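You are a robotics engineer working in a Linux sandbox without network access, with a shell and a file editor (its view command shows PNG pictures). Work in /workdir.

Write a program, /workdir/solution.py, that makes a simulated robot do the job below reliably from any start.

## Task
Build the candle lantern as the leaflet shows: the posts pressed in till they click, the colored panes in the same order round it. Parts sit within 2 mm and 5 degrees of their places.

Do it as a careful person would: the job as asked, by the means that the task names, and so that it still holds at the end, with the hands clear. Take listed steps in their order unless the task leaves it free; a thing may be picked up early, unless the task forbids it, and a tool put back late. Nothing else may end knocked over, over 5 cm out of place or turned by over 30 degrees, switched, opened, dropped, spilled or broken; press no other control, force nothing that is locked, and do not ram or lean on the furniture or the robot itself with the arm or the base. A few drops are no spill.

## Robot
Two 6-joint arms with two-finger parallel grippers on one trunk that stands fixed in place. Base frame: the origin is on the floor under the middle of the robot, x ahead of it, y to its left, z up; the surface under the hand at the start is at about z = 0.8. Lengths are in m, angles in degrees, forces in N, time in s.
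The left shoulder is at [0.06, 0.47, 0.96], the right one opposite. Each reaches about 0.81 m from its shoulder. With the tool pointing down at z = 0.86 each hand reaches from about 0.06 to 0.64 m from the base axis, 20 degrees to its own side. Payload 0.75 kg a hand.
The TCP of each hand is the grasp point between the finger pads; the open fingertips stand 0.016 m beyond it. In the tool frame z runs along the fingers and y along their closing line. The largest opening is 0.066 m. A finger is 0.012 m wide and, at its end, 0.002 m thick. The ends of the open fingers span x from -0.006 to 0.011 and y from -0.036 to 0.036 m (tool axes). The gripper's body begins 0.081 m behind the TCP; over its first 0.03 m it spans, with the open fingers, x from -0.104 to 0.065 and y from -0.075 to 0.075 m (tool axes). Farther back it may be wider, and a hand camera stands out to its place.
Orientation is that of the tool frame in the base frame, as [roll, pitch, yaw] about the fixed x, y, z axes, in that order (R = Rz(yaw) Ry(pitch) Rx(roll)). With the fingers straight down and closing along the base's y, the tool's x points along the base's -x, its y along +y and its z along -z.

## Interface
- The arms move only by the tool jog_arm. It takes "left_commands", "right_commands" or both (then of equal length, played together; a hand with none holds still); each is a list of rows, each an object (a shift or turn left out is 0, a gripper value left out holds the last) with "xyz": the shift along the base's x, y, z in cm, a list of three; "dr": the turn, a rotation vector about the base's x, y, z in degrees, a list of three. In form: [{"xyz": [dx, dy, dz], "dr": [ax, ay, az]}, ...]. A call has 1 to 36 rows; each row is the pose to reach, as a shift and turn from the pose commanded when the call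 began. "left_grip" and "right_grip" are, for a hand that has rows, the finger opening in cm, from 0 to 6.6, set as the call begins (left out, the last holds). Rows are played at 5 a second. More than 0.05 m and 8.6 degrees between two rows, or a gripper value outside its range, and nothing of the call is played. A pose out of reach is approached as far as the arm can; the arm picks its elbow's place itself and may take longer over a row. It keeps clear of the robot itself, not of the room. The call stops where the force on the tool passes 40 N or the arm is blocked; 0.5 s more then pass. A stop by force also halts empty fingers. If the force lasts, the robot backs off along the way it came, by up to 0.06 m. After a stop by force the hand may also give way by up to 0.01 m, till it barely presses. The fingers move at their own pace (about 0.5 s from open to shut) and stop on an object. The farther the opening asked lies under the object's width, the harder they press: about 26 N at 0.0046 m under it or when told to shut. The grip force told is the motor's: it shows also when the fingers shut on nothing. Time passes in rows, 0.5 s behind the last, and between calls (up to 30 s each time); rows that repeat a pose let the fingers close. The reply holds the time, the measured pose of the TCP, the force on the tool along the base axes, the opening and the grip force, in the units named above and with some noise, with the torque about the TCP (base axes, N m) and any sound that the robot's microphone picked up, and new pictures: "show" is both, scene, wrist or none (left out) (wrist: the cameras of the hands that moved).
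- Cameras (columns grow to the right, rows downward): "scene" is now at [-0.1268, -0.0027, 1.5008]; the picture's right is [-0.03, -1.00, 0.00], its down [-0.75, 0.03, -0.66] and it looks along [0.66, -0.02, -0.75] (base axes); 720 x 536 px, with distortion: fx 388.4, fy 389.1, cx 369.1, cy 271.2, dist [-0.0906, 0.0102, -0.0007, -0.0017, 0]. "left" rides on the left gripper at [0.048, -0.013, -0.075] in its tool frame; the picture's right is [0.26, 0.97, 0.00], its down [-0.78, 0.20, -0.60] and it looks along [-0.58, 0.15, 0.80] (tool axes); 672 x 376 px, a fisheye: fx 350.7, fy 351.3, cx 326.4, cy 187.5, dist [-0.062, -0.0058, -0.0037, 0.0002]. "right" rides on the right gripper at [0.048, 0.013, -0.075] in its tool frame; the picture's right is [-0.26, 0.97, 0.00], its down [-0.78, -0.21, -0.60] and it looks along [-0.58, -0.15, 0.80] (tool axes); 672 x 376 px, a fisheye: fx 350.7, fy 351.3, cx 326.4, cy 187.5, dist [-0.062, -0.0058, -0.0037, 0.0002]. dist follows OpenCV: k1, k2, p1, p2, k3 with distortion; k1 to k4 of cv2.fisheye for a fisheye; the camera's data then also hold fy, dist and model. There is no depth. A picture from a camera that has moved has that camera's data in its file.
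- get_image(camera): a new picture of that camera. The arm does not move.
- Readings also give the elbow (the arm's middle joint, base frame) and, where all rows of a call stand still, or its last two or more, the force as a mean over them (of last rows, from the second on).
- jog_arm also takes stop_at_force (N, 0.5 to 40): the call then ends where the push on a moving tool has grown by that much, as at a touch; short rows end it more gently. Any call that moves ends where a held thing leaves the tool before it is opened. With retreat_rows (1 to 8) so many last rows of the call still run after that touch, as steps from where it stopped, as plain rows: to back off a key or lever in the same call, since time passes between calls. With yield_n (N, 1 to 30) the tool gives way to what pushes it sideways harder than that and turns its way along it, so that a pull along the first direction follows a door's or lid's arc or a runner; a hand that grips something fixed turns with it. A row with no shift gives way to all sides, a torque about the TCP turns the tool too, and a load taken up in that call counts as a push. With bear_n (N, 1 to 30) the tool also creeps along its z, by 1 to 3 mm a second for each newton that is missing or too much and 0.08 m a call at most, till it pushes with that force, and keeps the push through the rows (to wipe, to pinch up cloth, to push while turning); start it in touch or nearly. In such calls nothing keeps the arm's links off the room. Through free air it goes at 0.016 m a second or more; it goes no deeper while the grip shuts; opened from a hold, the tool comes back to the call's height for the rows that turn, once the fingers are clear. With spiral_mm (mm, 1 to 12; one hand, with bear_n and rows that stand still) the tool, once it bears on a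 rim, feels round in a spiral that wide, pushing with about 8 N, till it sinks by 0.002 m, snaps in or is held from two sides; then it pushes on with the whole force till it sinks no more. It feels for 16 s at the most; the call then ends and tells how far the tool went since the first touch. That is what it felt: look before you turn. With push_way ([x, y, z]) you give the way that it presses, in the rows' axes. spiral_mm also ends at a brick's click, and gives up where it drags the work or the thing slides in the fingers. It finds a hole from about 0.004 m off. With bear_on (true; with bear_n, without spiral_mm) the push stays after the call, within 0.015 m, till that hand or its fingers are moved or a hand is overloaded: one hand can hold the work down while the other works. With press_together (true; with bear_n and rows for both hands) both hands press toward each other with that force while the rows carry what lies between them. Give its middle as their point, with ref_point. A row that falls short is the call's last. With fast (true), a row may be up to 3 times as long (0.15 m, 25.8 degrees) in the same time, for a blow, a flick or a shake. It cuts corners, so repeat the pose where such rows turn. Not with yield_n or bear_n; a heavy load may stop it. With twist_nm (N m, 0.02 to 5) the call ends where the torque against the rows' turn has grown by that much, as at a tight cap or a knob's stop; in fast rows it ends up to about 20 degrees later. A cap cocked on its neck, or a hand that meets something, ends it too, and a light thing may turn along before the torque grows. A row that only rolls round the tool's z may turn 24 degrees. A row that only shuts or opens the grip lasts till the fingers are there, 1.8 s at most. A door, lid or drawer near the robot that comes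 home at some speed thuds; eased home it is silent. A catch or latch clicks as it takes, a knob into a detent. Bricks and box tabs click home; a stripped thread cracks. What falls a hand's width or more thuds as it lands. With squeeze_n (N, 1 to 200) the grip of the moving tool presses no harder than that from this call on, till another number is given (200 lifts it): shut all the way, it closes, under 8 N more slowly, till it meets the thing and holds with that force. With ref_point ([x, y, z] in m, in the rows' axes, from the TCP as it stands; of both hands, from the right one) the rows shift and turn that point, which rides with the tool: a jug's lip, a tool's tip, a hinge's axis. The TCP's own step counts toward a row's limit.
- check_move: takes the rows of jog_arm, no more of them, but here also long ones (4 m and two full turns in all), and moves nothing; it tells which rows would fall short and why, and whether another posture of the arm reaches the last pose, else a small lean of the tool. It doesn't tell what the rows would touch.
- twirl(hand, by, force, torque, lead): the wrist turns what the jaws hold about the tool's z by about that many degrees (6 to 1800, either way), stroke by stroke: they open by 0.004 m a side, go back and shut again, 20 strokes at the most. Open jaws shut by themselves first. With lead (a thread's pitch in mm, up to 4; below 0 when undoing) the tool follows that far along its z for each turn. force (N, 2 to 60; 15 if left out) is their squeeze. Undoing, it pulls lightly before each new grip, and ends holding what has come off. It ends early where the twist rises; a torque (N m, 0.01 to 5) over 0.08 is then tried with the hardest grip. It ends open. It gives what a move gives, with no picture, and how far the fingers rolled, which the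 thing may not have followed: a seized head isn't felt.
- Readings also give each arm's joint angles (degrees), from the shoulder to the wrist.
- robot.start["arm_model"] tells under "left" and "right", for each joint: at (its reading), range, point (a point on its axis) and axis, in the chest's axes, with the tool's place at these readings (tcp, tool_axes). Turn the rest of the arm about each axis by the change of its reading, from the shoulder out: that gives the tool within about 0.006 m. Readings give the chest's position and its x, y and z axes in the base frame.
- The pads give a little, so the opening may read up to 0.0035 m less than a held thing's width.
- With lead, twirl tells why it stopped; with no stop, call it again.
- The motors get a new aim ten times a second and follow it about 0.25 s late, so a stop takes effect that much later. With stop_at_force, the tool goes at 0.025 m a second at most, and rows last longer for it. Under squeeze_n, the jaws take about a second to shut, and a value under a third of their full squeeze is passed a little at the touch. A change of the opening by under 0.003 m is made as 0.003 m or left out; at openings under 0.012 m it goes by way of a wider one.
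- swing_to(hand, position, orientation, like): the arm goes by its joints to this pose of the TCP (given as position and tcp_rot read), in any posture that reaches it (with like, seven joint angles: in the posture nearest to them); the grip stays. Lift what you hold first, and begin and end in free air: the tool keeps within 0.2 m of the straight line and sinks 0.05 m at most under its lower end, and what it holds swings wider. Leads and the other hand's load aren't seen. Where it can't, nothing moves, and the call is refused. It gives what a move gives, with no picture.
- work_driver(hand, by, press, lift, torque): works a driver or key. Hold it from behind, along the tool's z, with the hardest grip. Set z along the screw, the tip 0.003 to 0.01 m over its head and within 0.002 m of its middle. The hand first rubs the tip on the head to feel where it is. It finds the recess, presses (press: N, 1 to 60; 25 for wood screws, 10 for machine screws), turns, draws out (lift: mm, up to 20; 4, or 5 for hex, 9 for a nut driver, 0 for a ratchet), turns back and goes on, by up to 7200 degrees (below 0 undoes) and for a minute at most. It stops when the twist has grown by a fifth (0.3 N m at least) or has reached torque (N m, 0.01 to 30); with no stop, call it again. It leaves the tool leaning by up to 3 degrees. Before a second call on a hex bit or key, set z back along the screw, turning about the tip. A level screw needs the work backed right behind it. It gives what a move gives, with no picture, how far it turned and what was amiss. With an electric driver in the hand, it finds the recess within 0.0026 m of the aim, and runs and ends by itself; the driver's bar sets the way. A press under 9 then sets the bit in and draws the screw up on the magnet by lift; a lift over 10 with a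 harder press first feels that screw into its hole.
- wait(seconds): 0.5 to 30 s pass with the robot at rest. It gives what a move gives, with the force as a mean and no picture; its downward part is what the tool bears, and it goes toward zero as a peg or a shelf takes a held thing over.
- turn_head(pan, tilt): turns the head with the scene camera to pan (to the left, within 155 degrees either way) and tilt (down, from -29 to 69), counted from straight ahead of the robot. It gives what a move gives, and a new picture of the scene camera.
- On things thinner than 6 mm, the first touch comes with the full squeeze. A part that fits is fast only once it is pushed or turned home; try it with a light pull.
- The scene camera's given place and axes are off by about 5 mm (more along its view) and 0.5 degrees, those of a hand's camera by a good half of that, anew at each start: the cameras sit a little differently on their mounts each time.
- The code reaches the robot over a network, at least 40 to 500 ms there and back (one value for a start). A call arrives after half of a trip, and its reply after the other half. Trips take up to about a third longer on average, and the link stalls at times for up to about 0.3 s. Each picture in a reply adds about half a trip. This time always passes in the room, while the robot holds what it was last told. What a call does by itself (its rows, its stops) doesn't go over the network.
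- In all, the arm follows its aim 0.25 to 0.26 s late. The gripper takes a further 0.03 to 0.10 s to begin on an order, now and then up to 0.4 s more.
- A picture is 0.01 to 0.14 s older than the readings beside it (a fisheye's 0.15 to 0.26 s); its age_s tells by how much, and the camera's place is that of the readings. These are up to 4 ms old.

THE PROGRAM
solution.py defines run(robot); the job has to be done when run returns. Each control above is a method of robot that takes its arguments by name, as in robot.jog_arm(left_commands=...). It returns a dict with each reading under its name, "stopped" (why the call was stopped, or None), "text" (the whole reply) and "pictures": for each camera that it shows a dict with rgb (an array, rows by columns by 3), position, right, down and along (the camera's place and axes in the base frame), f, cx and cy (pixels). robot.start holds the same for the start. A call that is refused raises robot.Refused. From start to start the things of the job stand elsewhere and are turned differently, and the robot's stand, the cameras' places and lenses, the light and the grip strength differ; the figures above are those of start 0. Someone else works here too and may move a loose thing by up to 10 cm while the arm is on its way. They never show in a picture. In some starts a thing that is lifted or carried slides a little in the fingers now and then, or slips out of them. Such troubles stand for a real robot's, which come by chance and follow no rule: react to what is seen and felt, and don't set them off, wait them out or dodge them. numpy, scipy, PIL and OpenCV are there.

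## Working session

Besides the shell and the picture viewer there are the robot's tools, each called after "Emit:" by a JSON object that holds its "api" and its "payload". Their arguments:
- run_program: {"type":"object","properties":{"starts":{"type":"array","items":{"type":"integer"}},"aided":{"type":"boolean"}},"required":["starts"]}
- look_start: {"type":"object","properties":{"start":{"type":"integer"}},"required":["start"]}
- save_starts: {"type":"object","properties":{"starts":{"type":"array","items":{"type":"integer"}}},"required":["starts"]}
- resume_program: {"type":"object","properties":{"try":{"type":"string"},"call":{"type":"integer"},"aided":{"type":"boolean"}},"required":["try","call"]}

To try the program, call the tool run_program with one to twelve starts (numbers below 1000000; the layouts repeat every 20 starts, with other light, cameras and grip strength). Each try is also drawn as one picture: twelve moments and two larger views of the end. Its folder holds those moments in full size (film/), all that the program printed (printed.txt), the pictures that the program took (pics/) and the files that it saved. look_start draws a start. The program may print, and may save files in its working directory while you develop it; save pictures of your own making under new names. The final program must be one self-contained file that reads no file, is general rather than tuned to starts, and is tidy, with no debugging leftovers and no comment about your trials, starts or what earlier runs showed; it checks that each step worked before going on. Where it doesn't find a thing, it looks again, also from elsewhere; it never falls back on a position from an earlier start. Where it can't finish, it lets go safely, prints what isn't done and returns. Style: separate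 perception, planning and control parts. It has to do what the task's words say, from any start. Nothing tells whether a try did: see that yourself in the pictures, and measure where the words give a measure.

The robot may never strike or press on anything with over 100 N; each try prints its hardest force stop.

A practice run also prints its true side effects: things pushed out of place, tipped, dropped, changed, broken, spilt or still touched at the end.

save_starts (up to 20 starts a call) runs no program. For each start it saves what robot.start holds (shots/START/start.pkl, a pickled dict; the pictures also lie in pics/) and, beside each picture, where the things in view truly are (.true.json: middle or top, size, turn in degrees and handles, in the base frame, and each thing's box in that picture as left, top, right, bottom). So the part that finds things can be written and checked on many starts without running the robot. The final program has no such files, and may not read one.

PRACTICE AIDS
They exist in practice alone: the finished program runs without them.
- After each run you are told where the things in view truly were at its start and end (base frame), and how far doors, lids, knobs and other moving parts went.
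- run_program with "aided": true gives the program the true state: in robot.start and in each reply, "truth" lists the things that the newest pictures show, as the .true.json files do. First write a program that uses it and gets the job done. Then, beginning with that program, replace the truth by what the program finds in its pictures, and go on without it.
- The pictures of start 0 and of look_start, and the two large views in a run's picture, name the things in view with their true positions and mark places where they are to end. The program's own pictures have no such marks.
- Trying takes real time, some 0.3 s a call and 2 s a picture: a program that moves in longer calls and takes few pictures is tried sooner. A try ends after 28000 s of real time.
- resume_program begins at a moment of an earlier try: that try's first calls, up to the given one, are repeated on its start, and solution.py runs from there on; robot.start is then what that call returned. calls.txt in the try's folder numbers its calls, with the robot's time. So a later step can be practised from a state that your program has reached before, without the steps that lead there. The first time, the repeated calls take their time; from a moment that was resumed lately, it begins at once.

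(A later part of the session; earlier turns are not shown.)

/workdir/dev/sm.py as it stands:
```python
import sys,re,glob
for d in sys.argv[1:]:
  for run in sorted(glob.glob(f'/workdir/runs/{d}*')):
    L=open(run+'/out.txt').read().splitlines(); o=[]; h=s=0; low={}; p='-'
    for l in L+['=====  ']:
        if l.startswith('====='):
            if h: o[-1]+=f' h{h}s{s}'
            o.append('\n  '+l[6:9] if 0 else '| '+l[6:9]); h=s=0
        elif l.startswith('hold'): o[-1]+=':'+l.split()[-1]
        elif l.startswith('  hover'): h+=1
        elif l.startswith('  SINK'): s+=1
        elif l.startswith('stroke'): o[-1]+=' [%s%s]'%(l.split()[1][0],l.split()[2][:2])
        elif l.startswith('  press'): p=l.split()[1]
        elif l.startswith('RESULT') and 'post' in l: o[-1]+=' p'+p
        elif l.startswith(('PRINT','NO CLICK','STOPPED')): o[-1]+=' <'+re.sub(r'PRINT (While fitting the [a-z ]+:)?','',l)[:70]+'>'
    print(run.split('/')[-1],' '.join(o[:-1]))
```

Emit:
{"api": "run_program", "payload": {"starts": [61,68,70,71,73,74,77,79,64,60,67,78], "aided": true}}

```text
start 61: the program ran to its end; ended at 912 s after 492 calls; force stops 0; side effects: none; picture: runs/027_start61/film.png
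truly, at the start (base frame, m): lantern plinth middle [0.459, 0.122, 0.809], turned 3.0 degrees; votive candle middle [0.468, 0.259, 0.828], turned -130.0 degrees; blue pane middle [0.416, -0.214, 0.857], turned -89.0 degrees; pink pane middle [0.516, -0.212, 0.857], turned -89.0 degrees; yellow pane middle [0.366, -0.215, 0.857], turned -89.0 degrees; green pane middle [0.466, -0.213, 0.857], turned -89.0 degrees; lantern top middle [0.426, -0.046, 0.836], turned -163.0 degrees; grooved post middle [0.467, 0.541, 0.87], turned -87.0 degrees; grooved post middle [0.471, 0.471, 0.87], turned -87.0 degrees; grooved post middle [0.475, 0.401, 0.87], turned -87.0 degrees; grooved post middle [0.479, 0.331, 0.87], turned -87.0 degrees; pane board middle [0.44, -0.148, 0.81], turned -89.0 degrees; self-inking stamp middle [0.6, 0.27, 0.835], turned -90.0 degrees; post board middle [0.418, 0.433, 0.81], turned -87.0 degrees; open ink pad middle [0.605, 0.16, 0.807], turned -90.0 degrees; leaflet middle [0.658, -0.14, 0.933], turned -90.0 degrees
truly, at the end (base frame, m): lantern plinth middle [0.388, 0.101, 0.809], turned 89.0 degrees; blue pane middle [0.388, 0.052, 0.867], turned -1.0 degrees; pink pane middle [0.437, 0.099, 0.867], turned -91.0 degrees; yellow pane middle [0.34, 0.101, 0.867], turned -91.0 degrees; green pane middle [0.39, 0.149, 0.867], turned -1.0 degrees; lantern top middle [0.389, 0.101, 0.947], turned 179.0 degrees; grooved post middle [0.437, 0.148, 0.869], turned -2.0 degrees; grooved post middle [0.436, 0.052, 0.869], turned 89.0 degrees; grooved post middle [0.341, 0.149, 0.869], turned 90.0 degrees; grooved post middle [0.34, 0.053, 0.869], turned 89.0 degrees; post board middle [0.417, 0.433, 0.81], turned -87.0 degrees; gift tag middle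 [0.62, 0.585, 0.8], turned -95.0 degrees; paper creaser middle [0.624, 0.515, 0.803], turned -86.0 degrees; rubber stamp middle [0.6, 0.43, 0.834], turned -90.0 degrees; gift tag middle [0.63, 0.665, 0.8], turned -84.0 degrees
truly, parts that move: calculator two key slides from 0 (shut) to 2 (open) mm: -0 at the start, -0 to -0 on the way, -0 at the end; calculator zero key slides from 0 (shut) to 2 (open) mm: -0 at the start, -0 to -0 on the way, -0 at the end; calculator equals key slides from 0 (shut) to 2 (open) mm: -0 at the start, -0 to -0 on the way, -0 at the end; calculator plus key slides from 0 (shut) to 2 (open) mm: -0 at the start, -0 to -0 on the way, -0 at the end
END 911.7 left []

start 68: the program ran to its end; ended at 952 s after 473 calls; force stops 0; side effects: none; picture: runs/027_start68/film.png
truly, at the start (base frame, m): lantern plinth middle [0.382, 0.096, 0.809], turned 109.0 degrees; votive candle middle [0.313, 0.435, 0.832], turned -24.0 degrees; blue pane middle [0.338, -0.246, 0.857], turned -92.0 degrees; pink pane middle [0.438, -0.25, 0.857], turned -92.0 degrees; yellow pane middle [0.288, -0.245, 0.857], turned -92.0 degrees; green pane middle [0.388, -0.248, 0.857], turned -92.0 degrees; lantern top middle [0.369, -0.101, 0.836], turned -92.0 degrees; grooved post middle [0.431, 0.534, 0.87], turned -93.0 degrees; grooved post middle [0.428, 0.464, 0.87], turned -93.0 degrees; grooved post middle [0.424, 0.394, 0.87], turned -93.0 degrees; grooved post middle [0.421, 0.324, 0.87], turned -93.0 degrees; self-inking stamp middle [0.55, 0.27, 0.835], turned -90.0 degrees; open ink pad middle [0.555, 0.16, 0.807], turned -90.0 degrees; rubber stamp middle [0.55, 0.35, 0.834], turned -90.0 degrees; pane board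 middle [0.366, -0.183, 0.81], turned -92.0 degrees; post board middle [0.371, 0.432, 0.81], turned -93.0 degrees
truly, at the end (base frame, m): lantern plinth middle [0.346, 0.074, 0.809], turned 107.0 degrees; blue pane middle [0.36, 0.028, 0.867], turned -163.0 degrees; pink pane middle [0.392, 0.088, 0.867], turned 107.0 degrees; yellow pane middle [0.301, 0.061, 0.867], turned 106.0 degrees; green pane middle [0.333, 0.12, 0.867], turned -163.0 degrees; lantern top middle [0.346, 0.075, 0.947], turned -164.0 degrees; grooved post middle [0.314, 0.014, 0.869], turned -73.0 degrees; grooved post middle [0.287, 0.106, 0.869], turned 17.0 degrees; grooved post middle [0.406, 0.042, 0.869], turned 107.0 degrees; grooved post middle [0.379, 0.134, 0.869], turned -75.0 degrees; post board middle [0.371, 0.432, 0.81], turned -93.0 degrees; gift tag middle [0.57, 0.585, 0.8], turned -95.0 degrees; paper creaser middle [0.574, 0.515, 0.803], turned -86.0 degrees; rubber stamp middle [0.55, 0.43, 0.834], turned -90.0 degrees; gift tag middle [0.58, 0.665, 0.8], turned -84.0 degrees; rubber stamp middle [0.55, 0.35, 0.834], turned -90.0 degrees
END 952.0 left []

start 70: the program ran to its end; ended at 936 s after 486 calls; force stops 0; side effects: none; picture: runs/027_start70/film.png
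truly, at the start (base frame, m): lantern plinth middle [0.491, 0.028, 0.809], turned 167.0 degrees; votive candle middle [0.645, 0.41, 0.831], turned -149.0 degrees; blue pane middle [0.506, -0.366, 0.857], turned -92.0 degrees; pink pane middle [0.606, -0.37, 0.857], turned -92.0 degrees; yellow pane middle [0.456, -0.365, 0.857], turned -92.0 degrees; green pane middle [0.556, -0.368, 0.857], turned -92.0 degrees; lantern top middle [0.527, -0.169, 0.836], turned -104.0 degrees; grooved post middle [0.585, 0.415, 0.87], turned -90.0 degrees; grooved post middle [0.585, 0.345, 0.87], turned -90.0 degrees; grooved post middle [0.585, 0.275, 0.87], turned -90.0 degrees; grooved post middle [0.585, 0.205, 0.87], turned -90.0 degrees; card blank middle [0.72, 0.705, 0.8], turned -94.0 degrees; booklet middle [0.74, 0.865, 0.801], turned -87.0 degrees; gift tag middle [0.73, 0.565, 0.8], turned -84.0 degrees
truly, at the end (base frame, m): lantern plinth middle [0.501, -0.023, 0.809], turned 169.0 degrees; blue pane middle [0.492, -0.069, 0.867], turned -11.0 degrees; pink pane middle [0.548, -0.032, 0.867], turned -101.0 degrees; yellow pane middle [0.454, -0.013, 0.867], turned -101.0 degrees; green pane middle [0.511, 0.024, 0.867], turned -12.0 degrees; lantern top middle [0.501, -0.023, 0.947], turned 169.0 degrees; grooved post middle [0.539, -0.079, 0.869], turned -102.0 degrees; grooved post middle [0.445, -0.06, 0.869], turned -11.0 degrees; grooved post middle [0.558, 0.015, 0.869], turned -101.0 degrees; grooved post middle [0.463, 0.034, 0.869], turned 79.0 degrees
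truly, parts that move: calculator two key slides from 0 (shut) to 2 (open) mm: -0 at the start, -0 to -0 on the way, -0 at the end
END 936.2 left []

start 71: the program ran to its end; ended at 960 s after 481 calls; force stops 0; side effects: none; picture: runs/027_start71/film.png
truly, at the start (base frame, m): lantern plinth middle [0.355, -0.042, 0.809], turned -101.0 degrees; votive candle middle [0.314, 0.208, 0.832], turned 125.0 degrees; blue pane middle [0.353, -0.391, 0.857], turned -93.0 degrees; pink pane middle [0.452, -0.397, 0.857], turned -93.0 degrees; yellow pane middle [0.303, -0.388, 0.857], turned -93.0 degrees; green pane middle [0.403, -0.394, 0.857], turned -93.0 degrees; lantern top middle [0.306, -0.25, 0.836], turned 93.0 degrees; grooved post middle [0.435, 0.326, 0.87], turned -90.0 degrees; grooved post middle [0.435, 0.256, 0.87], turned -90.0 degrees; grooved post middle [0.435, 0.186, 0.87], turned -90.0 degrees; grooved post middle [0.434, 0.116, 0.87], turned -90.0 degrees; post board middle [0.38, 0.222, 0.81], turned -90.0 degrees; self-inking stamp middle [0.55, 0.12, 0.835], turned -90.0 degrees; open ink pad middle [0.555, 0.01, 0.807], turned -90.0 degrees; rubber stamp middle [0.55, 0.2, 0.834], turned -90.0 degrees; rubber stamp middle [0.55, 0.28, 0.834], turned -90.0 degrees
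truly, at the end (base frame, m): lantern plinth middle [0.342, -0.012, 0.809], turned -94.0 degrees; blue pane middle [0.294, -0.008, 0.867], turned 86.0 degrees; pink pane middle [0.338, -0.06, 0.867], turned -4.0 degrees; yellow pane middle [0.346, 0.036, 0.867], turned -4.0 degrees; green pane middle [0.39, -0.015, 0.867], turned -94.0 degrees; lantern top middle [0.342, -0.013, 0.947], turned -94.0 degrees; grooved post middle [0.297, 0.039, 0.869], turned 177.0 degrees; grooved post middle [0.393, 0.032, 0.869], turned 176.0 degrees; grooved post middle [0.29, -0.057, 0.869], turned 87.0 degrees; grooved post middle [0.386, -0.064, 0.869], turned 86.0 degrees; card blank middle [0.57, 0.655, 0.8], turned -94.0 degrees; pane board middle [0.378, -0.328, 0.81], turned -95.0 degrees; gift tag middle [0.58, 0.515, 0.8], turned -84.0 degrees; gift tag middle [0.57, 0.435, 0.8], turned -95.0 degrees; paper creaser middle [0.574, 0.365, 0.803], turned -86.0 degrees
truly, parts that move: calculator equals key slides from 0 (shut) to 2 (open) mm: -0 at the start, -0 to -0 on the way, -0 at the end; calculator plus key slides from 0 (shut) to 2 (open) mm: -0 at the start, -0 to -0 on the way, -0 at the end
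While fitting the candle: the left arm was stopped: stopped in row 6 (left hand): the held thing left the tool; the commanded pose is now the measured one.
END 960.4 left []

start 73: the program ran to its end; ended at 1007 s after 528 calls; force stops 0; side effects: none; picture: runs/027_start73/film.png
truly, at the start (base frame, m): lantern plinth middle [0.435, -0.005, 0.809], turned -20.0 degrees; votive candle middle [0.481, 0.228, 0.832], turned 147.0 degrees; blue pane middle [0.451, -0.341, 0.857], turned -87.0 degrees; pink pane middle [0.551, -0.336, 0.857], turned -87.0 degrees; yellow pane middle [0.401, -0.344, 0.857], turned -87.0 degrees; green pane middle [0.501, -0.339, 0.857], turned -87.0 degrees; lantern top middle [0.504, -0.197, 0.836], turned 15.0 degrees; grooved post middle [0.516, 0.431, 0.87], turned -86.0 degrees; grooved post middle [0.521, 0.362, 0.87], turned -86.0 degrees; grooved post middle [0.526, 0.292, 0.87], turned -86.0 degrees; grooved post middle [0.531, 0.222, 0.87], turned -86.0 degrees; pane board middle [0.472, -0.275, 0.81], turned -87.0 degrees; card blank middle [0.67, 0.705, 0.8], turned -94.0 degrees; gift tag middle [0.68, 0.565, 0.8], turned -84.0 degrees
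truly, at the end (base frame, m): lantern plinth middle [0.434, -0.04, 0.809], turned 3.0 degrees; blue pane middle [0.386, -0.043, 0.867], turned -87.0 degrees; pink pane middle [0.437, -0.088, 0.867], turned -177.0 degrees; yellow pane middle [0.432, 0.007, 0.867], turned -177.0 degrees; green pane middle [0.482, -0.037, 0.867], turned -87.0 degrees; lantern top middle [0.434, -0.041, 0.947], turned -87.0 degrees; grooved post middle [0.484, -0.086, 0.869], turned -178.0 degrees; grooved post middle [0.388, -0.091, 0.869], turned 4.0 degrees; grooved post middle [0.479, 0.01, 0.869], turned 3.0 degrees; grooved post middle [0.384, 0.005, 0.869], turned 3.0 degrees; post board middle [0.468, 0.323, 0.81], turned -86.0 degrees
truly, parts that move: calculator six key slides from 0 (shut) to 2 (open) mm: -0 at the start, -0 to -0 on the way, -0 at the end; calculator two key slides from 0 (shut) to 2 (open) mm: -0 at the start, -0 to -0 on the way, -0 at the end; calculator zero key slides from 0 (shut) to 2 (open) mm: -0 at the start, -0 to -0 on the way, -0 at the end
While fitting the fourth post: the fourth post sticks on its way down.
END 1007.1 left []

start 74: the program ran to its end; ended at 885 s after 441 calls; force stops 0; side effects: none; picture: runs/027_start74/film.png
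truly, at the start (base frame, m): lantern plinth middle [0.443, -0.063, 0.809], turned 122.0 degrees; votive candle middle [0.469, 0.328, 0.832], turned -109.0 degrees; blue pane middle [0.455, -0.435, 0.857], turned -90.0 degrees; pink pane middle [0.555, -0.435, 0.857], turned -90.0 degrees; yellow pane middle [0.405, -0.435, 0.857], turned -90.0 degrees; green pane middle [0.505, -0.435, 0.857], turned -90.0 degrees; lantern top middle [0.4, -0.237, 0.836], turned 5.0 degrees; grooved post middle [0.536, 0.312, 0.87], turned -90.0 degrees; grooved post middle [0.536, 0.242, 0.87], turned -90.0 degrees; grooved post middle [0.536, 0.172, 0.87], turned -90.0 degrees; grooved post middle [0.536, 0.102, 0.87], turned -90.0 degrees; pane board middle [0.48, -0.37, 0.81], turned -90.0 degrees; card blank middle [0.67, 0.605, 0.8], turned -94.0 degrees; booklet middle [0.69, 0.765, 0.801], turned -87.0 degrees; gift tag middle [0.68, 0.465, 0.8], turned -84.0 degrees; leaflet middle [0.708, -0.34, 0.933], turned -90.0 degrees
truly, at the end (base frame, m): lantern plinth middle [0.442, -0.099, 0.809], turned -91.0 degrees; blue pane middle [0.443, -0.051, 0.867], turned 179.0 degrees; pink pane middle [0.394, -0.098, 0.867], turned -91.0 degrees; yellow pane middle [0.49, -0.1, 0.867], turned -91.0 degrees; green pane middle [0.441, -0.147, 0.867], turned 179.0 degrees; lantern top middle [0.443, -0.1, 0.947], turned -1.0 degrees; grooved post middle [0.395, -0.05, 0.869], turned 179.0 degrees; grooved post middle [0.491, -0.052, 0.869], turned 89.0 degrees; grooved post middle [0.393, -0.146, 0.869], turned 89.0 degrees; grooved post middle [0.489, -0.148, 0.869], turned 0.0 degrees; pane board middle [0.48, -0.37, 0.81], turned -90.0 degrees
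truly, parts that move: calculator three key slides from 0 (shut) to 2 (open) mm: -0 at the start, -0 to -0 on the way, -0 at the end
END 885.2 left []

start 77: the program ran to its end; ended at 968 s after 510 calls; force stops 0; side effects: none; picture: runs/027_start77/film.png
truly, at the start (base frame, m): lantern plinth middle [0.498, 0.087, 0.809], turned -24.0 degrees; votive candle middle [0.364, 0.262, 0.829], turned -156.0 degrees; blue pane middle [0.459, -0.26, 0.857], turned -89.0 degrees; pink pane middle [0.559, -0.258, 0.857], turned -89.0 degrees; yellow pane middle [0.409, -0.261, 0.857], turned -89.0 degrees; green pane middle [0.509, -0.259, 0.857], turned -89.0 degrees; lantern top middle [0.434, -0.117, 0.836], turned 39.0 degrees; grooved post middle [0.535, 0.465, 0.87], turned -90.0 degrees; grooved post middle [0.535, 0.395, 0.87], turned -90.0 degrees; grooved post middle [0.535, 0.325, 0.87], turned -90.0 degrees; grooved post middle [0.535, 0.255, 0.87], turned -90.0 degrees; pane board middle [0.483, -0.194, 0.81], turned -89.0 degrees; leaflet middle [0.708, -0.19, 0.933], turned -90.0 degrees; open ink pad middle [0.655, 0.11, 0.807], turned -90.0 degrees; card blank middle [0.67, 0.755, 0.8], turned -94.0 degrees
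truly, at the end (base frame, m): lantern plinth middle [0.442, 0.043, 0.809], turned 88.0 degrees; blue pane middle [0.44, -0.005, 0.867], turned -2.0 degrees; pink pane middle [0.49, 0.042, 0.867], turned -92.0 degrees; yellow pane middle [0.395, 0.045, 0.867], turned -92.0 degrees; green pane middle [0.444, 0.091, 0.867], turned -2.0 degrees; lantern top middle [0.443, 0.043, 0.947], turned -2.0 degrees; grooved post middle [0.492, 0.09, 0.869], turned -2.0 degrees; grooved post middle [0.489, -0.006, 0.869], turned 88.0 degrees; grooved post middle [0.396, 0.093, 0.869], turned -92.0 degrees; grooved post middle [0.393, -0.003, 0.869], turned 178.0 degrees; post board middle [0.48, 0.36, 0.81], turned -90.0 degrees
truly, parts that move: calculator two key slides from 0 (shut) to 2 (open) mm: -0 at the start, -0 to -0 on the way, -0 at the end; calculator zero key slides from 0 (shut) to 2 (open) mm: -0 at the start, -0 to -0 on the way, -0 at the end; calculator equals key slides from 0 (shut) to 2 (open) mm: -0 at the start, -0 to -0 on the way, -0 at the end
END 968.2 left []

start 79: the program ran to its end; ended at 1252 s after 596 calls; force stops 0; side effects: none; picture: runs/027_start79/film.png
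truly, at the start (base frame, m): lantern plinth middle [0.527, 0.084, 0.809], turned -27.0 degrees; votive candle middle [0.453, 0.225, 0.832], turned -140.0 degrees; blue pane middle [0.503, -0.279, 0.857], turned -88.0 degrees; pink pane middle [0.603, -0.275, 0.857], turned -88.0 degrees; yellow pane middle [0.453, -0.281, 0.857], turned -88.0 degrees; green pane middle [0.553, -0.277, 0.857], turned -88.0 degrees; lantern top middle [0.543, -0.09, 0.836], turned -6.0 degrees; grooved post middle [0.576, 0.475, 0.87], turned -90.0 degrees; grooved post middle [0.575, 0.405, 0.87], turned -90.0 degrees; grooved post middle [0.575, 0.335, 0.87], turned -90.0 degrees; grooved post middle [0.574, 0.265, 0.87], turned -90.0 degrees
truly, at the end (base frame, m): lantern plinth middle [0.485, 0.05, 0.809], turned -176.0 degrees; blue pane middle [0.533, 0.053, 0.867], turned -87.0 degrees; pink pane middle [0.482, 0.098, 0.867], turned 3.0 degrees; yellow pane middle [0.488, 0.003, 0.867], turned -176.0 degrees; green pane middle [0.437, 0.048, 0.867], turned -87.0 degrees; lantern top middle [0.485, 0.051, 0.947], turned -86.0 degrees; grooved post middle [0.536, 0.005, 0.869], turned 2.0 degrees; grooved post middle [0.44, -0.001, 0.869], turned 94.0 degrees; grooved post middle [0.53, 0.101, 0.869], turned 3.0 degrees; grooved post middle [0.434, 0.095, 0.869], turned 94.0 degrees; post board middle [0.519, 0.371, 0.81], turned -90.0 degrees
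truly, parts that move: calculator two key slides from 0 (shut) to 2 (open) mm: -0 at the start, -0 to -0 on the way, -0 at the end; calculator zero key slides from 0 (shut) to 2 (open) mm: -0 at the start, -0 to -0 on the way, -0 at the end; calculator equals key slides from 0 (shut) to 2 (open) mm: -0 at the start, -0 to -0 on the way, -0 at the end; calculator plus key slides from 0 (shut) to 2 (open) mm: -0 at the start, -0 to -0 on the way, -0 at the end
While fitting the first post: the first post sticks on its way down.
While fitting the first post: the first post sticks on its way down.
While fitting the green pane: the green pane is not where it was.
END 1252.4 left []

start 64: the program ran to its end; ended at 977 s after 439 calls; force stops 0; side effects: none; picture: runs/027_start64/film.png
truly, at the start (base frame, m): lantern plinth middle [0.345, 0.08, 0.809], turned -114.0 degrees; votive candle middle [0.369, 0.306, 0.832], turned -104.0 degrees; blue pane middle [0.357, -0.27, 0.857], turned -89.0 degrees; pink pane middle [0.457, -0.269, 0.857], turned -89.0 degrees; yellow pane middle [0.307, -0.271, 0.857], turned -89.0 degrees; green pane middle [0.407, -0.269, 0.857], turned -89.0 degrees; lantern top middle [0.323, -0.105, 0.836], turned 135.0 degrees; grooved post middle [0.427, 0.495, 0.87], turned -91.0 degrees; grooved post middle [0.425, 0.425, 0.87], turned -91.0 degrees; grooved post middle [0.424, 0.355, 0.87], turned -91.0 degrees; grooved post middle [0.422, 0.285, 0.87], turned -91.0 degrees; pane board middle [0.381, -0.205, 0.81], turned -89.0 degrees; self-inking stamp middle [0.55, 0.22, 0.835], turned -90.0 degrees; post board middle [0.369, 0.391, 0.81], turned -91.0 degrees; rubber stamp middle [0.55, 0.3, 0.834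], turned -90.0 degrees; leaflet middle [0.608, -0.19, 0.933], turned -90.0 degrees
truly, at the end (base frame, m): lantern plinth middle [0.382, 0.056, 0.809], turned -76.0 degrees; blue pane middle [0.394, 0.009, 0.867], turned -166.0 degrees; pink pane middle [0.428, 0.068, 0.867], turned 104.0 degrees; yellow pane middle [0.335, 0.044, 0.867], turned 104.0 degrees; green pane middle [0.37, 0.102, 0.867], turned -166.0 degrees; lantern top middle [0.382, 0.056, 0.947], turned -166.0 degrees; grooved post middle [0.44, 0.021, 0.869], turned 14.0 degrees; grooved post middle [0.347, -0.002, 0.869], turned 104.0 degrees; grooved post middle [0.417, 0.114, 0.869], turned 15.0 degrees; grooved post middle [0.323, 0.091, 0.869], turned 14.0 degrees; post board middle [0.368, 0.392, 0.81], turned -91.0 degrees; gift tag middle [0.57, 0.535, 0.8], turned -95.0 degrees; gift tag middle [0.58, 0.615, 0.8], turned -84.0 degrees; paper creaser middle [0.574, 0.465, 0.803], turned -86.0 degrees; card blank middle [0.57, 0.755, 0.8], turned -94.0 degrees; rubber stamp middle [0.55, 0.38, 0.834], turned -90.0 degrees
END 977.2 left []

start 60: the program ran to its end; ended at 991 s after 448 calls; force stops 0; side effects: none; picture: runs/027_start60/film.png
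truly, at the start (base frame, m): lantern plinth middle [0.378, 0.016, 0.809], turned 165.0 degrees; votive candle middle [0.39, 0.34, 0.832], turned 149.0 degrees; blue pane middle [0.342, -0.324, 0.857], turned -91.0 degrees; pink pane middle [0.442, -0.325, 0.857], turned -91.0 degrees; yellow pane middle [0.292, -0.323, 0.857], turned -91.0 degrees; green pane middle [0.392, -0.325, 0.857], turned -91.0 degrees; lantern top middle [0.332, -0.189, 0.836], turned -172.0 degrees; grooved post middle [0.44, 0.415, 0.87], turned -91.0 degrees; grooved post middle [0.438, 0.345, 0.87], turned -91.0 degrees; grooved post middle [0.436, 0.275, 0.87], turned -91.0 degrees; grooved post middle [0.434, 0.205, 0.87], turned -91.0 degrees; pane board middle [0.368, -0.259, 0.81], turned -91.0 degrees; leaflet middle [0.604, -0.247, 0.933], turned -89.0 degrees; self-inking stamp middle [0.55, 0.17, 0.835], turned -90.0 degrees; post board middle [0.382, 0.311, 0.81], turned -91.0 degrees; open ink pad middle [0.555, 0.06, 0.807], turned -90.0 degrees
truly, at the end (base frame, m): lantern plinth middle [0.33, -0.024, 0.809], turned -179.0 degrees; blue pane middle [0.282, -0.024, 0.867], turned 91.0 degrees; pink pane middle [0.331, -0.071, 0.867], turned 1.0 degrees; yellow pane middle [0.329, 0.024, 0.867], turned 1.0 degrees; green pane middle [0.378, -0.023, 0.867], turned -89.0 degrees; lantern top middle [0.33, -0.025, 0.947], turned -89.0 degrees; grooved post middle [0.378, -0.071, 0.869], turned 91.0 degrees; grooved post middle [0.282, -0.072, 0.869], turned 1.0 degrees; grooved post middle [0.377, 0.025, 0.869], turned 1.0 degrees; grooved post middle [0.281, 0.024, 0.869], turned 1.0 degrees; gift tag middle [0.58, 0.565, 0.8], turned -84.0 degrees; card blank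 middle [0.57, 0.705, 0.8], turned -94.0 degrees; gift tag middle [0.57, 0.485, 0.8], turned -95.0 degrees; post board middle [0.381, 0.312, 0.81], turned -91.0 degrees; paper creaser middle [0.574, 0.415, 0.803], turned -86.0 degrees; pane board middle [0.367, -0.259, 0.81], turned -91.0 degrees
END 991.3 left []

start 67: the program ran to its end; ended at 954 s after 501 calls; force stops 0; side effects: none; picture: runs/027_start67/film.png
truly, at the start (base frame, m): lantern plinth middle [0.455, -0.069, 0.809], turned 14.0 degrees; votive candle middle [0.396, 0.137, 0.832], turned 32.0 degrees; blue pane middle [0.448, -0.444, 0.857], turned -88.0 degrees; pink pane middle [0.548, -0.441, 0.857], turned -88.0 degrees; yellow pane middle [0.398, -0.446, 0.857], turned -88.0 degrees; green pane middle [0.498, -0.443, 0.857], turned -88.0 degrees; lantern top middle [0.468, -0.297, 0.836], turned -88.0 degrees; grooved post middle [0.538, 0.328, 0.87], turned -91.0 degrees; grooved post middle [0.537, 0.258, 0.87], turned -91.0 degrees; grooved post middle [0.537, 0.188, 0.87], turned -91.0 degrees; grooved post middle [0.536, 0.118, 0.87], turned -91.0 degrees; pane board middle [0.471, -0.379, 0.81], turned -88.0 degrees; leaflet middle [0.708, -0.34, 0.933], turned -90.0 degrees; card blank middle [0.67, 0.605, 0.8], turned -94.0 degrees; booklet middle [0.69, 0.765, 0.801], turned -87.0 degrees; gift tag middle [0.68, 0.465, 0.8], turned -84.0 degrees
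truly, at the end (base frame, m): lantern plinth middle [0.435, -0.139, 0.809], turned 177.0 degrees; blue pane middle [0.433, -0.187, 0.867], turned -3.0 degrees; pink pane middle [0.484, -0.141, 0.867], turned -93.0 degrees; yellow pane middle [0.388, -0.137, 0.867], turned 87.0 degrees; green pane middle [0.437, -0.091, 0.867], turned 177.0 degrees; lantern top middle [0.435, -0.139, 0.947], turned -3.0 degrees; grooved post middle [0.39, -0.089, 0.869], turned 177.0 degrees; grooved post middle [0.486, -0.093, 0.869], turned -2.0 degrees; grooved post middle [0.385, -0.185, 0.869], turned 87.0 degrees; grooved post middle [0.481, -0.189, 0.869], turned -3.0 degrees; pane board middle [0.47, -0.379, 0.81], turned -88.0 degrees
truly, parts that move: calculator equals key slides from 0 (shut) to 2 (open) mm: -0 at the start, -0 to -0 on the way, -0 at the end; calculator plus key slides from 0 (shut) to 2 (open) mm: -0 at the start, -0 to -0 on the way, -0 at the end; calculator times key slides from 0 (shut) to 2 (open) mm: -0 at the start, -0 to -0 on the way, -0 at the end; calculator three key slides from 0 (shut) to 2 (open) mm: -0 at the start, -0 to -0 on the way, -0 at the end
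END 954.2 left []

start 78: the program ran to its end; ended at 816 s after 392 calls; force stops 0; side effects: none; picture: runs/027_start78/film.png
truly, at the start (base frame, m): lantern plinth middle [0.352, 0.118, 0.809], turned -155.0 degrees; votive candle middle [0.281, 0.25, 0.832], turned 76.0 degrees; blue pane middle [0.338, -0.25, 0.857], turned -88.0 degrees; pink pane middle [0.438, -0.247, 0.857], turned -88.0 degrees; yellow pane middle [0.288, -0.251, 0.857], turned -88.0 degrees; green pane middle [0.388, -0.248, 0.857], turned -88.0 degrees; lantern top middle [0.396, -0.111, 0.836], turned -107.0 degrees; grooved post middle [0.431, 0.487, 0.87], turned -89.0 degrees; grooved post middle [0.432, 0.418, 0.87], turned -89.0 degrees; grooved post middle [0.433, 0.348, 0.87], turned -89.0 degrees; grooved post middle [0.434, 0.278, 0.87], turned -89.0 degrees; pane board middle [0.361, -0.184, 0.81], turned -88.0 degrees; post board middle [0.378, 0.382, 0.81], turned -89.0 degrees; self-inking stamp middle [0.55, 0.27, 0.835], turned -90.0 degrees; open ink pad middle [0.555, 0.16, 0.807], turned -90.0 degrees; leaflet middle [0.608, -0.14, 0.933], turned -90.0 degrees
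truly, at the end (base frame, m): lantern plinth middle [0.338, 0.058, 0.809], turned -170.0 degrees; blue pane middle [0.385, 0.067, 0.867], turned 101.0 degrees; pink pane middle [0.329, 0.105, 0.867], turned 11.0 degrees; yellow pane middle [0.347, 0.011, 0.867], turned 10.0 degrees; green pane middle [0.291, 0.05, 0.867], turned -80.0 degrees; lantern top middle [0.338, 0.059, 0.947], turned -80.0 degrees; grooved post middle [0.299, 0.002, 0.869], turned -79.0 degrees; grooved post middle [0.282, 0.097, 0.869], turned -79.0 degrees; grooved post middle [0.394, 0.02, 0.869], turned -79.0 degrees; grooved post middle [0.377, 0.114, 0.869], turned -79.0 degrees; post board middle [0.377, 0.382, 0.81], turned -89.0 degrees; gift tag middle [0.57, 0.585, 0.8], turned -95.0 degrees; paper creaser middle [0.574, 0.515, 0.803], turned -86.0 degrees; gift tag middle [0.58, 0.665, 0.8], turned -84.0 degrees; rubber stamp middle [0.55, 0.43, 0.834], turned -90.0 degrees; card blank middle [0.57, 0.805, 0.8], turned -94.0 degrees
END 815.9 left []
```

```bash
cd /workdir && cp -r src src_v027 && python3 dev/sm.py 027 | cut -c1-420; sed -n 1,45p runs/027_start71/out.txt | cut -c1-420
```

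```text
027_start60 | can [lpl]:7 h2s1 | fir:0 p12 h4s1 | sec:0 p16 h4s1 | thi:0 p12 h3s1 | fou:0 p12 h8s1 | pin [rth]:0 h6s1 | blu:0 h2s1 | gre:15 h4s1 | yel:15 h6s1 | top:0 <END 991.3 left []> h2s1
027_start61 | can:0 h4s1 | fir:0 p8 h7s2 | sec:0 p20 h7s2 | thi:0 p8 h2s1 | fou:12 p20 h9s1 | pin [lth] [rth]:43 h6s1 | blu:35 h3s1 | gre:43 h3s1 | yel [lse]:35 h6s1 | top:38 <END 911.7 left []> h4s1
027_start64 | can:7 h2s1 | fir:0 p16 h2s1 | sec:0 p20 h4s2 | thi:0 p16 h3s1 | fou:0 p16 h3s1 | pin [rth]:43 h5s1 | blu:15 h2s1 | gre:43 h18s1 | yel:15 h2s1 | top:25 <END 977.2 left []> h2s1
027_start67 | can [lpl] [lpl]:15 h2s1 | fir:12 p16 h3s1 | sec:12 p12 h17s4 | thi:12 p12 h6s1 | fou [rfi] [rse]:0 p16 h5s1 | pin [rse]:0 h3s1 | blu:0 h2s1 | gre:0 h4s1 | yel:0 h2s1 | top:0 <END 954.2 left []> h2s1
027_start68 | can:7 h2s1 | fir:0 p12 h7s3 | sec:0 p20 h7s2 | thi:0 p16 h6s1 | fou:0 p8 h5s1 | pin [rfo] [rfo]:43 h3s1 | blu:15 h2s1 | gre:43 h9s2 | yel:15 h2s1 | top:25 <END 952.0 left []> h4s1
027_start70 | can [lpl]:7 h2s1 | fir:0 p8 h10s3 | sec:12 p12 h3s1 | thi:0 p20 h8s2 | fou [lth]:0 p20 h4s1 | pin [lth]:25 h3s1 | blu:25 h6s1 | gre:43 h5s1 | yel [rpi]:25 h2s1 | top:25 <END 936.2 left []> h2s1
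027_start71 | can [lpl]:0 <STOPPED time_s: 104.8> < the left arm was stopped: stopped in row 6 (left hand): the held thin> | can:0 h2s1 | fir:24 p24 h23s2 | sec:0 p20 h5s1 | thi:0 p16 h2s1 | fou:0 p12 h2s1 | pin:0 h3s1 | blu:0 h2s1 | gre:15 h2s1 | yel:25 h3s1 | top:0 <END 960.4 left []> h2s1
027_start73 | can [lpl]:7 h3s1 | fir:0 p8 h6s1 | sec:0 p20 h2s1 | thi:0 p8 h11s2 | fou:12 < the fourth post sticks on its way down.> h9s2 | fou p20 h14s2 | pin [rth]:0 h2s1 | blu:0 h3s1 | gre:25 h4s1 | yel:35 h2s1 | top:20 <END 1007.1 left []> h3s1
027_start74 | can:30 h3s1 | fir:12 p20 h4s1 | sec:12 p16 h9s5 | thi [rfi] [rse]:12 p20 h5s1 | fou:12 p8 h2s1 | pin [rfo]:0 h2s1 | blu:15 h2s1 | gre:0 h2s1 | yel:15 h3s1 | top:0 <END 885.2 left []> h2s1
027_start77 | can [lpl]:0 h2s1 | fir:0 p12 h9s2 | sec:0 p8 p8 h3s1 | thi:0 p8 h16s2 | fou:12 p8 h4s2 | pin [lfi]:35 h12s1 | blu:25 h3s1 | gre:43 h5s1 | yel [lse]:25 h2s1 | top:36 <END 968.2 left []> h2s1
027_start78 | can:0 h2s1 | fir:0 p12 h2s1 | sec:0 p20 h2s1 | thi:0 p8 h2s1 | fou:0 p12 h2s1 | pin [rfo]:43 h7s1 | blu:35 h5s1 | gre:15 h3s1 | yel:15 h3s1 | top:25 <END 815.9 left []> h2s1
027_start79 | can [lpl]:0 h2s1 | fir:12 < the first post sticks on its way down.> h5s1 | fir < the first post sticks on its way down.> h11s4 | fir p20 h7s3 | sec:0 p12 p12 h6s1 | thi:0 p20 h9s1 | fou:0 p20 h4s1 | pin [lfo]:43 h3s1 | blu:43 h2s1 | gre [lth] [lfi]:35 < the green pane is not where it was.> | gre:35 h2s1 | yel:35 h3s1 | top:38 <END 1252.4 left []> h3s1
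===== candle
survey {'post mat': '[381.93 218.77 808.  ] mm [0. 0. 0.] deg', 'pane mat': '[ 390.84 -336.41  808.  ] mm [ 0.  0. -3.] deg', 'plinth': '[358.08 -45.55 818.  ] mm [ 0.  0. 79.] deg', 'top': '[ 310.73 -256.92  808.  ] mm [ 0.  0. 93.] deg', 'yellow pane': '[ 310.08 -396.65  808.  ] mm [ 0.  0. 87.] deg', 'green pane': '[ 408.05 -399.12  808.  ] mm [ 0.  0. 87.] deg', 'blue pane': '[ 359.02 -398.81  808.  ] mm [ 0.  0.
view left cam [-0.08  0.11  0.23] tilt 0
  look 8 left plinth:232/0.99 post mat:77/0.96 pane mat:102/0.65
view left cam [0.01 0.14 0.24] tilt 0
  look 10 left plinth:226/0.96 post mat:70/0.94 pane mat:134/0.71
view left cam [-0.1   0.09  0.24] tilt 0
  look 12 left candle:69/0.90
view left cam [-0.02  0.13  0.23] tilt 0
  look 14 left candle:69/0.87
inspected [310.79 210.45 805.61] mm [ -0.2  -0.3 -15. ] deg
stroke left plinth [41.  3.  8.] mm [ 0. -0. 90.] deg [354.54 -37.97 817.93] mm [-0.  -0.1 79.2] deg [340.77  -8.38 818.  ] mm [ 0.   0.  86.7] deg
  look 16 left plinth:233/0.99
  look 18 left plinth:223/0.99
reach plinth [ 0.17  0.78 -0.84] mm [-0.1  0.   0.1] deg
gripped #20 t64 F [3.5, -5.7, 0.6] w 0.0409 
slid #21 t66 F [0.0, -1.8, 1.1] w 0.0409 
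[340.82  -9.88 818.  ] mm [ 0.   0.  86.5] deg
slid more #23 t68 F [2.6, -6.3, 1.7] w 0.0409 
[340.64  -9.26 818.  ] mm [ 0.   0.  86.8] deg
view left cam [-0.08  0.11  0.23] tilt 0
  look 28 left plinth:215/1.00 post mat:73/0.97 pane mat:94/0.66
slid to [341.61 -10.48 817.97] mm [ 0.  -0.1 86.7] deg goal [340.77  -8.38 818.  ] mm [ 0.   0.  86.7] deg
hold candle [ 0.  3. 42.] mm [ 0. -0. 90.] deg tilt 0
  look 31 left candle:97/0.89 second post:99/0.97
  look 33 left candle:128/0.88 second post:104/0.98
reach candle [ 0.83 -1.23  0.57] mm [-0.1 -0.1 -0.1] deg
gripped #35 t100 F [1.3, -2.5, 0.6] w 0.0353 
  look 37 left candle:178/0.90
held [-0.52  0.25  0.56] mm [-0.9  0.2 -0.1] deg
STOPPED time_s: 104.8
left_position: [0.343, 0.1441, 0.9011]
left_tcp_rot: [-178.0, -1.7, -119.3]
left_contact_force: [1.6, -1.8, 1.1]
left_moment: [0.02, 0.06, -0.04]
left_width: 0.0
left_grasp_force: 20.3
left_joint angles: [48.6, 18.3, 0.0, 96.5, 1.1, 62.7, 108.7]
left_elbow: [0.1601, 0.3569, 1.2261]
right_position: [0.2992, -0.6001, 1.0878]
right_tcp_rot: [179.3, 1.1, -179.8]
right_contact_force: [0.2, -0.4, -0.7]
right_moment: [0.01, 0.0, -0.01]
right_width: 0.0659
right_grasp_force: 0.0
```

```bash
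cd /workdir && grep -n -B16 -A3 "sticks on" runs/027_start73/out.txt | cut -c1-220; echo; grep -n -B13 -A1 "sticks on" runs/027_start79/out.txt | cut -c1-220; echo;  grep -n -B4 -A6 "green pane is not" runs/027_start79/out.txt | cut -c1-620
```

```text
224-  SINK [0. 0.] [[-0.19, 1.65, -5.8], [-0.19, 1.63, -5.75]] F [ 1.3 -0.7  1.8] free 0.5 q [ 43.59  50.57  47.67  10.1   71.49 -46.62]
225-  look 257 right plinth:183/0.97 fourth post:21/0.90
226-  look 258 left fourth post:298/0.88 plinth:310/0.88
227-  seen [[-0.64, 1.2, -11.0], [-0.65, 1.27, -10.91]]
228-  look 260 right plinth:190/0.95 fourth post:27/0.93
229-  look 261 left fourth post:302/0.87 plinth:324/0.91
230-lowered #261 t489 F [-4.8, 4.0, -0.4] w 0.0151 
231-[[0.74, 0.39, -4.1], [0.74, 0.42, -4.13]] release 0.0
232-  look 263 right plinth:188/0.95 fourth post:30/0.90
233-  look 264 left fourth post:302/0.85 plinth:328/0.95
234-lowered #264 t493 F [-7.5, 8.0, -0.9] w 0.0151 
235-[[0.44, 0.28, -5.02], [0.44, 0.26, -4.94]] release 0.0
236-  look 266 right plinth:190/0.97 fourth post:31/0.84
237-  look 267 left fourth post:303/0.86 plinth:327/0.92
238-lowered #267 t496 F [-5.3, 5.1, 1.0] w 0.0151 
239-[[0.5, 0.32, -4.99], [0.5, 0.32, -4.91]] release 0.0
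240:PRINT While fitting the fourth post: the fourth post sticks on its way down.
241-===== fourth post
242-survey {'post mat': '[465.9  316.15 808.  ] mm [0. 0. 5.] deg', 'pane mat': '[ 476.01 -279.59  808.  ] mm [0. 0. 4.] deg', 'plinth': '[421.98  75.82 818.  ] mm [ 0.  0. 94.] deg', 'top': '[ 501.65 -200.29  808.  ] mm
243-view left cam [-0.11  0.1   0.18] tilt 10

81-  seen [[-0.22, 0.19, -10.02], [-0.22, 0.17, -9.93]]
82-  look 92 right plinth:95/0.97 first post:23/0.87
83-  look 93 left first post:270/0.91 plinth:114/1.00
84-lowered #93 t196 F [1.9, -3.1, -0.6] w 0.0152 
85-[[0.22, -0.32, -4.67], [0.22, -0.34, -4.59]] release 0.0
86-  look 95 right plinth:96/0.93 first post:24/0.79
87-  look 96 left first post:274/0.91 plinth:112/0.99
88-lowered #96 t200 F [7.1, -5.7, 0.8] w 0.0152 
89-[[0.17, -0.37, -6.3], [0.17, -0.37, -6.27]] release 0.0
90-  look 98 right plinth:98/0.95 first post:28/0.86
91-  look 99 left first post:275/0.85 plinth:113/1.00
92-lowered #99 t204 F [6.5, -6.7, 5.4] w 0.0152 
93-[[0.99, -0.33, -0.55], [0.99, -0.36, -0.48]] release 0.0
94:PRINT While fitting the first post: the first post sticks on its way down.
95-===== first post
--
144-  seen [[0.55, -0.37, -4.94], [0.55, -0.38, -4.96]]
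145-  look 155 right plinth:97/0.93 first post:29/0.83
146-  look 156 left first post:277/0.90 plinth:120/0.99
147-lowered #156 t314 F [-0.2, 0.1, 1.3] w 0.0152 
148-[[2.55, -2.32, 2.32], [2.54, -2.32, 2.37]] release 0.0
149-  look 158 right plinth:98/0.96 first post:29/0.86
150-  look 159 left first post:280/0.93 plinth:122/0.99
151-lowered #159 t319 F [-9.8, 9.6, -0.7] w 0.0152 
152-[[2.9, -1.46, 0.13], [2.9, -1.47, 0.25]] release 0.0
153-  look 161 right plinth:99/0.97 first post:27/0.81
154-  look 162 left first post:278/0.91 plinth:113/0.98
155-lowered #162 t323 F [-9.7, 8.8, -1.4] w 0.0152 
156-[[2.17, -1.45, 0.86], [2.17, -1.46, 0.84]] release 0.0
157:PRINT While fitting the first post: the first post sticks on its way down.
158-===== first post

443-  look 483 left plinth:354/0.90 post mat:79/1.00 pane mat:23/1.00
444-slid to [480.43  50.37 817.98] mm [ -0.1   0.1 -86.1] deg goal [478.88  49.47 818.  ] mm [  0.    0.  -84.9] deg
445-hold green pane [-17.54   0.    89.72] mm [  0. -35.   0.] deg tilt 35
446-  look 486 right green pane:101/0.32 yellow pane:58/0.97
447:PRINT While fitting the green pane: the green pane is not where it was.
448-===== green pane
449-survey {'post mat': '[528.12 380.29 808.  ] mm [ 0.  0. -1.] deg', 'pane mat': '[ 536.79 -202.89  808.  ] mm [0. 0. 3.] deg', 'plinth': '[490.87  55.34 818.  ] mm [  0.   0. -84.] deg', 'top': '[548.3  -85.85 808.  ] mm [ 0.  0. -6.] deg', 'yellow pane': '[ 458.05 -273.14  808.  ] mm [ 0.  0. 93.] deg', 'green pane': '[ 555.37 -269.28  808.  ] mm [ 0.  0. 93.] deg'}
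450-view right cam [-0.12 -0.13  0.21] tilt 10
451-  look 493 right plinth:508/0.89 post mat:27/1.00 pane mat:52/0.96
452-view right cam [-0.21 -0.03  0.18] tilt 20
453-  look 495 right plinth:388/0.93 post mat:78/0.77 pane mat:135/0.79
```

```bash
cd /workdir && sed -n 46,85p runs/027_start71/out.txt | cut -c1-320 | grep -v -E "^(right|left|chest|head)"; python3 tmp/j.py runs/027_start73 252 268; sed -n 212,224p runs/027_start73/out.txt | cut -c1-200; cat tmp/j.py
```

```text
stopped in row 6 (left hand): the held thing left the tool; the commanded pose is now the measured one
PRINT While fitting the candle: the left arm was stopped: stopped in row 6 (left hand): the held thing left the tool; the commanded pose is now the measured one.
===== candle
survey {'post mat': '[381.93 218.77 808.  ] mm [0. 0. 0.] deg', 'pane mat': '[ 390.22 -335.74  808.  ] mm [ 0.  0. -3.] deg', 'plinth': '[344.42 -16.97 818.  ] mm [ 0.  0. -3.] deg', 'top': '[ 310.41 -256.56  808.  ] mm [ 0.  0. 93.] deg', 'yellow pane': '[ 311.89 -398.9   808.  ] mm [ 0.  0. 87.] deg', 'green pane': '
view left cam [-0.04  0.13  0.23] tilt 0
  look 45 left plinth:228/0.99 post mat:88/0.94 pane mat:151/0.73
view left cam [-0.12  0.08  0.23] tilt 0
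  look 47 left plinth:244/0.98 post mat:105/0.99 pane mat:65/0.68
view left cam [-0.11  0.08  0.23] tilt 0
  look 49 left plinth:169/0.98 candle:54/0.59
RESULT candle Sighting(points=54, match=0.5925925925925926) [-0.89 -1.05  0.6 ] mm [-0.3 -0.9  0. ] deg ('true', [0.332, 0.191, 0.832], 110.0, 0, ('rel', [-204.7, -25.3, -10.0]))
view left cam [0.01 0.17 0.21] tilt 10
  look 51 left plinth:202/0.99 candle:55/0.35
RESULT candle Sighting(points=55, match=0.34545454545454546) [-0. -0. -0.] mm [0. 0. 0.] deg ('true', [0.332, 0.191, 0.832], 110.0, 0, ('rel', [-204.7, -25.3, -10.0]))
view left cam [-0.18 -0.01  0.21] tilt 10
  look 53 left plinth:197/0.99 candle:55/0.49
RESULT candle Sighting(points=55, match=0.4909090909090909) [ 0.  0. -0.] mm [0. 0. 0.] deg ('true', [0.332, 0.191, 0.832], 110.0, 0, ('rel', [-204.7, -25.3, -10.0]))
view left cam [-0.17  0.26  0.18] tilt 30
  look 55 left plinth:148/1.00 candle:41/0.39
RESULT candle Sighting(points=41, match=0.3902439024390244) [ 0.  0. -0.] mm [0. 0. 0.] deg ('true', [0.332, 0.191, 0.832], 110.0, 0, ('rel', [-204.7, -25.3, -10.0]))
view left cam [-0.13  0.05  0.23] tilt 0
  look 57 left candle:70/0.96 second post:94/0.99 third post:101/0.96
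view left cam [-0.09  0.15  0.21] tilt 10
  look 59 left candle:73/0.88 second post:152/0.94 third post:15/0.67
inspected [331.36 193.48 806.11] mm [0.1 0.4 8. ] deg
hold candle [-3.  0. 42.] mm [  0.  -0. 180.] deg tilt 0
  look 62 left candle:100/0.83 second post:0/0.00
  look 64 left candle:125/0.86 second post:0/0.00
reach candle [0.19 0.01 0.45] mm [ 0.1 -0.1 -0.3] deg
gripped #66 t187 F [0.0, 1.1, -0.2] w 0.0351 
  look 68 left candle:180/0.94
held [ 0.21 -0.3   1.04] mm [ 0.1 -0.5 -0.2] deg
view right cam [-0.07 -0.26  0.15] tilt 30
  look 71 right plinth:179/0.99 candle:51/0.88
253 l cmd [ 43.29  49.79  45.93  10.45  73.12 -47.06] q [ 43.56  50.32  46.82  10.49  73.03 -47.06] F [-6.6, 5.7, 0.5] tcp [471.8  30.3 874.2]
256 l cmd [ 43.81  50.32  46.8    9.76  71.92 -46.  ] q [ 43.59  50.57  47.67  10.1   71.49 -46.62] F [1.3, -0.7, 1.8] tcp [473.7  30.3 867.3]
259 l cmd [ 43.83  50.2   44.78   9.9   73.38 -46.56] q [ 43.82  51.21  45.16   9.58  73.91 -46.32] F [-4.8, 4.0, -0.4] tcp [473.4  29.  873.4]
262 l cmd [ 43.76  49.97  45.35   9.88  72.95 -46.79] q [ 43.63  50.51  46.73  10.11  72.68 -46.8 ] F [-7.5, 8.0, -0.9] tcp [473.1  29.9 872.7]
265 l cmd [ 43.82  49.88  45.51   9.77  72.82 -46.45] q [ 43.65  50.5   46.75  10.03  72.59 -46.76] F [-5.3, 5.1, 1.0] tcp [473.3  29.8 872.7]
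268 r cmd [-29.25 -17.07 102.98   1.17  93.3  -29.17] q [-29.25 -16.78 103.58   0.99  93.06 -29.2 ] F [-1.1, -0.1, 1.2] tcp [ 298.  -599.3 1081.3]
252 plinth [420.66  81.52 817.74   0.06   0.1   93.12] [('fourth post', array([10.61, -0.  , 40.3 ,  0.38, 11.75, -0.28]))]
254 plinth [420.66  81.52 817.74   0.06   0.1   93.12] []
255 plinth [420.46  81.6  817.74   0.06   0.1   93.13] [('fourth post', array([10.61,  0.  , 40.2 ,  0.37, 11.75, -0.28]))]
257 plinth [420.38  81.46 817.74   0.06   0.1   93.16] []
258 plinth [420.42  81.43 817.74   0.06   0.1   93.15] [('fourth post', array([10.59,  0.02, 40.28,  0.36, 11.72, -0.28]))]
260 plinth [420.43  81.41 817.73   0.06   0.1   93.14] []
261 plinth [420.42  81.41 817.73   0.06   0.1   93.14] [('fourth post', array([11.17,  0.21, 44.3 ,  0.08, 11.36, -0.33]))]
263 plinth [420.46  81.52 817.74   0.06   0.1   93.13] []
264 plinth [420.41  81.55 817.73   0.06   0.1   93.14] [('fourth post', array([11.44,  0.16, 44.39,  0.1 , 11.51, -0.36]))]
266 plinth [420.4   81.52 817.74   0.06   0.1   93.15] []
267 plinth [420.41  81.53 817.74   0.06   0.1   93.15] [('fourth post', array([11.37,  0.18, 44.44,  0.08, 11.46, -0.35]))]
  look 245 right plinth:199/0.95 fourth post:39/1.00
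  look 246 left fourth post:309/0.88 plinth:339/0.94
  hover [[1.27, -0.43, 3.98], [1.27, -0.46, 4.05]] side 1.15 dq [-0.11  0.09  0.    0.    0.11  0.  ]
  look 248 right plinth:190/0.97 fourth post:38/0.95
  look 249 left fourth post:311/0.89 plinth:339/0.92
  hover [[-1.66, -1.87, 1.63], [-1.66, -1.89, 1.68]] side 0.28 dq [-0.03  0.57 -1.32  0.    0.64  0.  ]
  look 251 right plinth:194/0.97 fourth post:40/1.00
  look 252 left fourth post:311/0.92 plinth:351/0.93
  hover [[-0.38, -1.1, 3.76], [-0.38, -1.15, 3.83]] side 0.51 dq [-0.05  0.33 -0.46  0.    0.12  0.  ]
  look 254 right plinth:189/0.97 fourth post:33/1.00
  look 255 left fourth post:308/0.88 plinth:341/0.90
  hover [[-0.33, -0.59, 1.09], [-0.34, -0.7, 1.14]] side 0.53 dq [ 0.32 -0.37  0.32 -0.87 -0.4   1.06]
  SINK [0. 0.] [[-0.19, 1.65, -5.8], [-0.19, 1.63, -5.75]] F [ 1.3 -0.7  1.8] free 0.5 q [ 43.59  50.57  47.67  10.1   71.49 -46.62]
exec(open('/workdir/dev/lib.py').read())
run,a,b=sys.argv[1],int(sys.argv[2]),int(sys.argv[3])
L=pickle.load(open(run+'/log.pkl','rb'))
for h in HANDS:
  for i,C,r in commands(L,h):
    if a<=i<=b: print(i,h[0],'cmd',C[-1]/DEG,'q',Linkage(h).solve(rtool(r,h))/DEG,'F',r[h+'_contact_force'], 'tcp',np.array(r[h+'_position'])*1000)
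for n in range(a,b):
    if glob.glob(f'{run}/bel_{n:03d}.pkl'):
        B,pic,h,names=lookdata(run,n); print(n,'plinth',step_of(B.pose('plinth'))*[1e3,1e3,1e3,1/DEG,1/DEG,1/DEG], [ (k,step_of(B.relative(k,h)@DOWN)*[1e3,1e3,1e3,1/DEG,1/DEG,1/DEG]) for k in B.children(h)])
```

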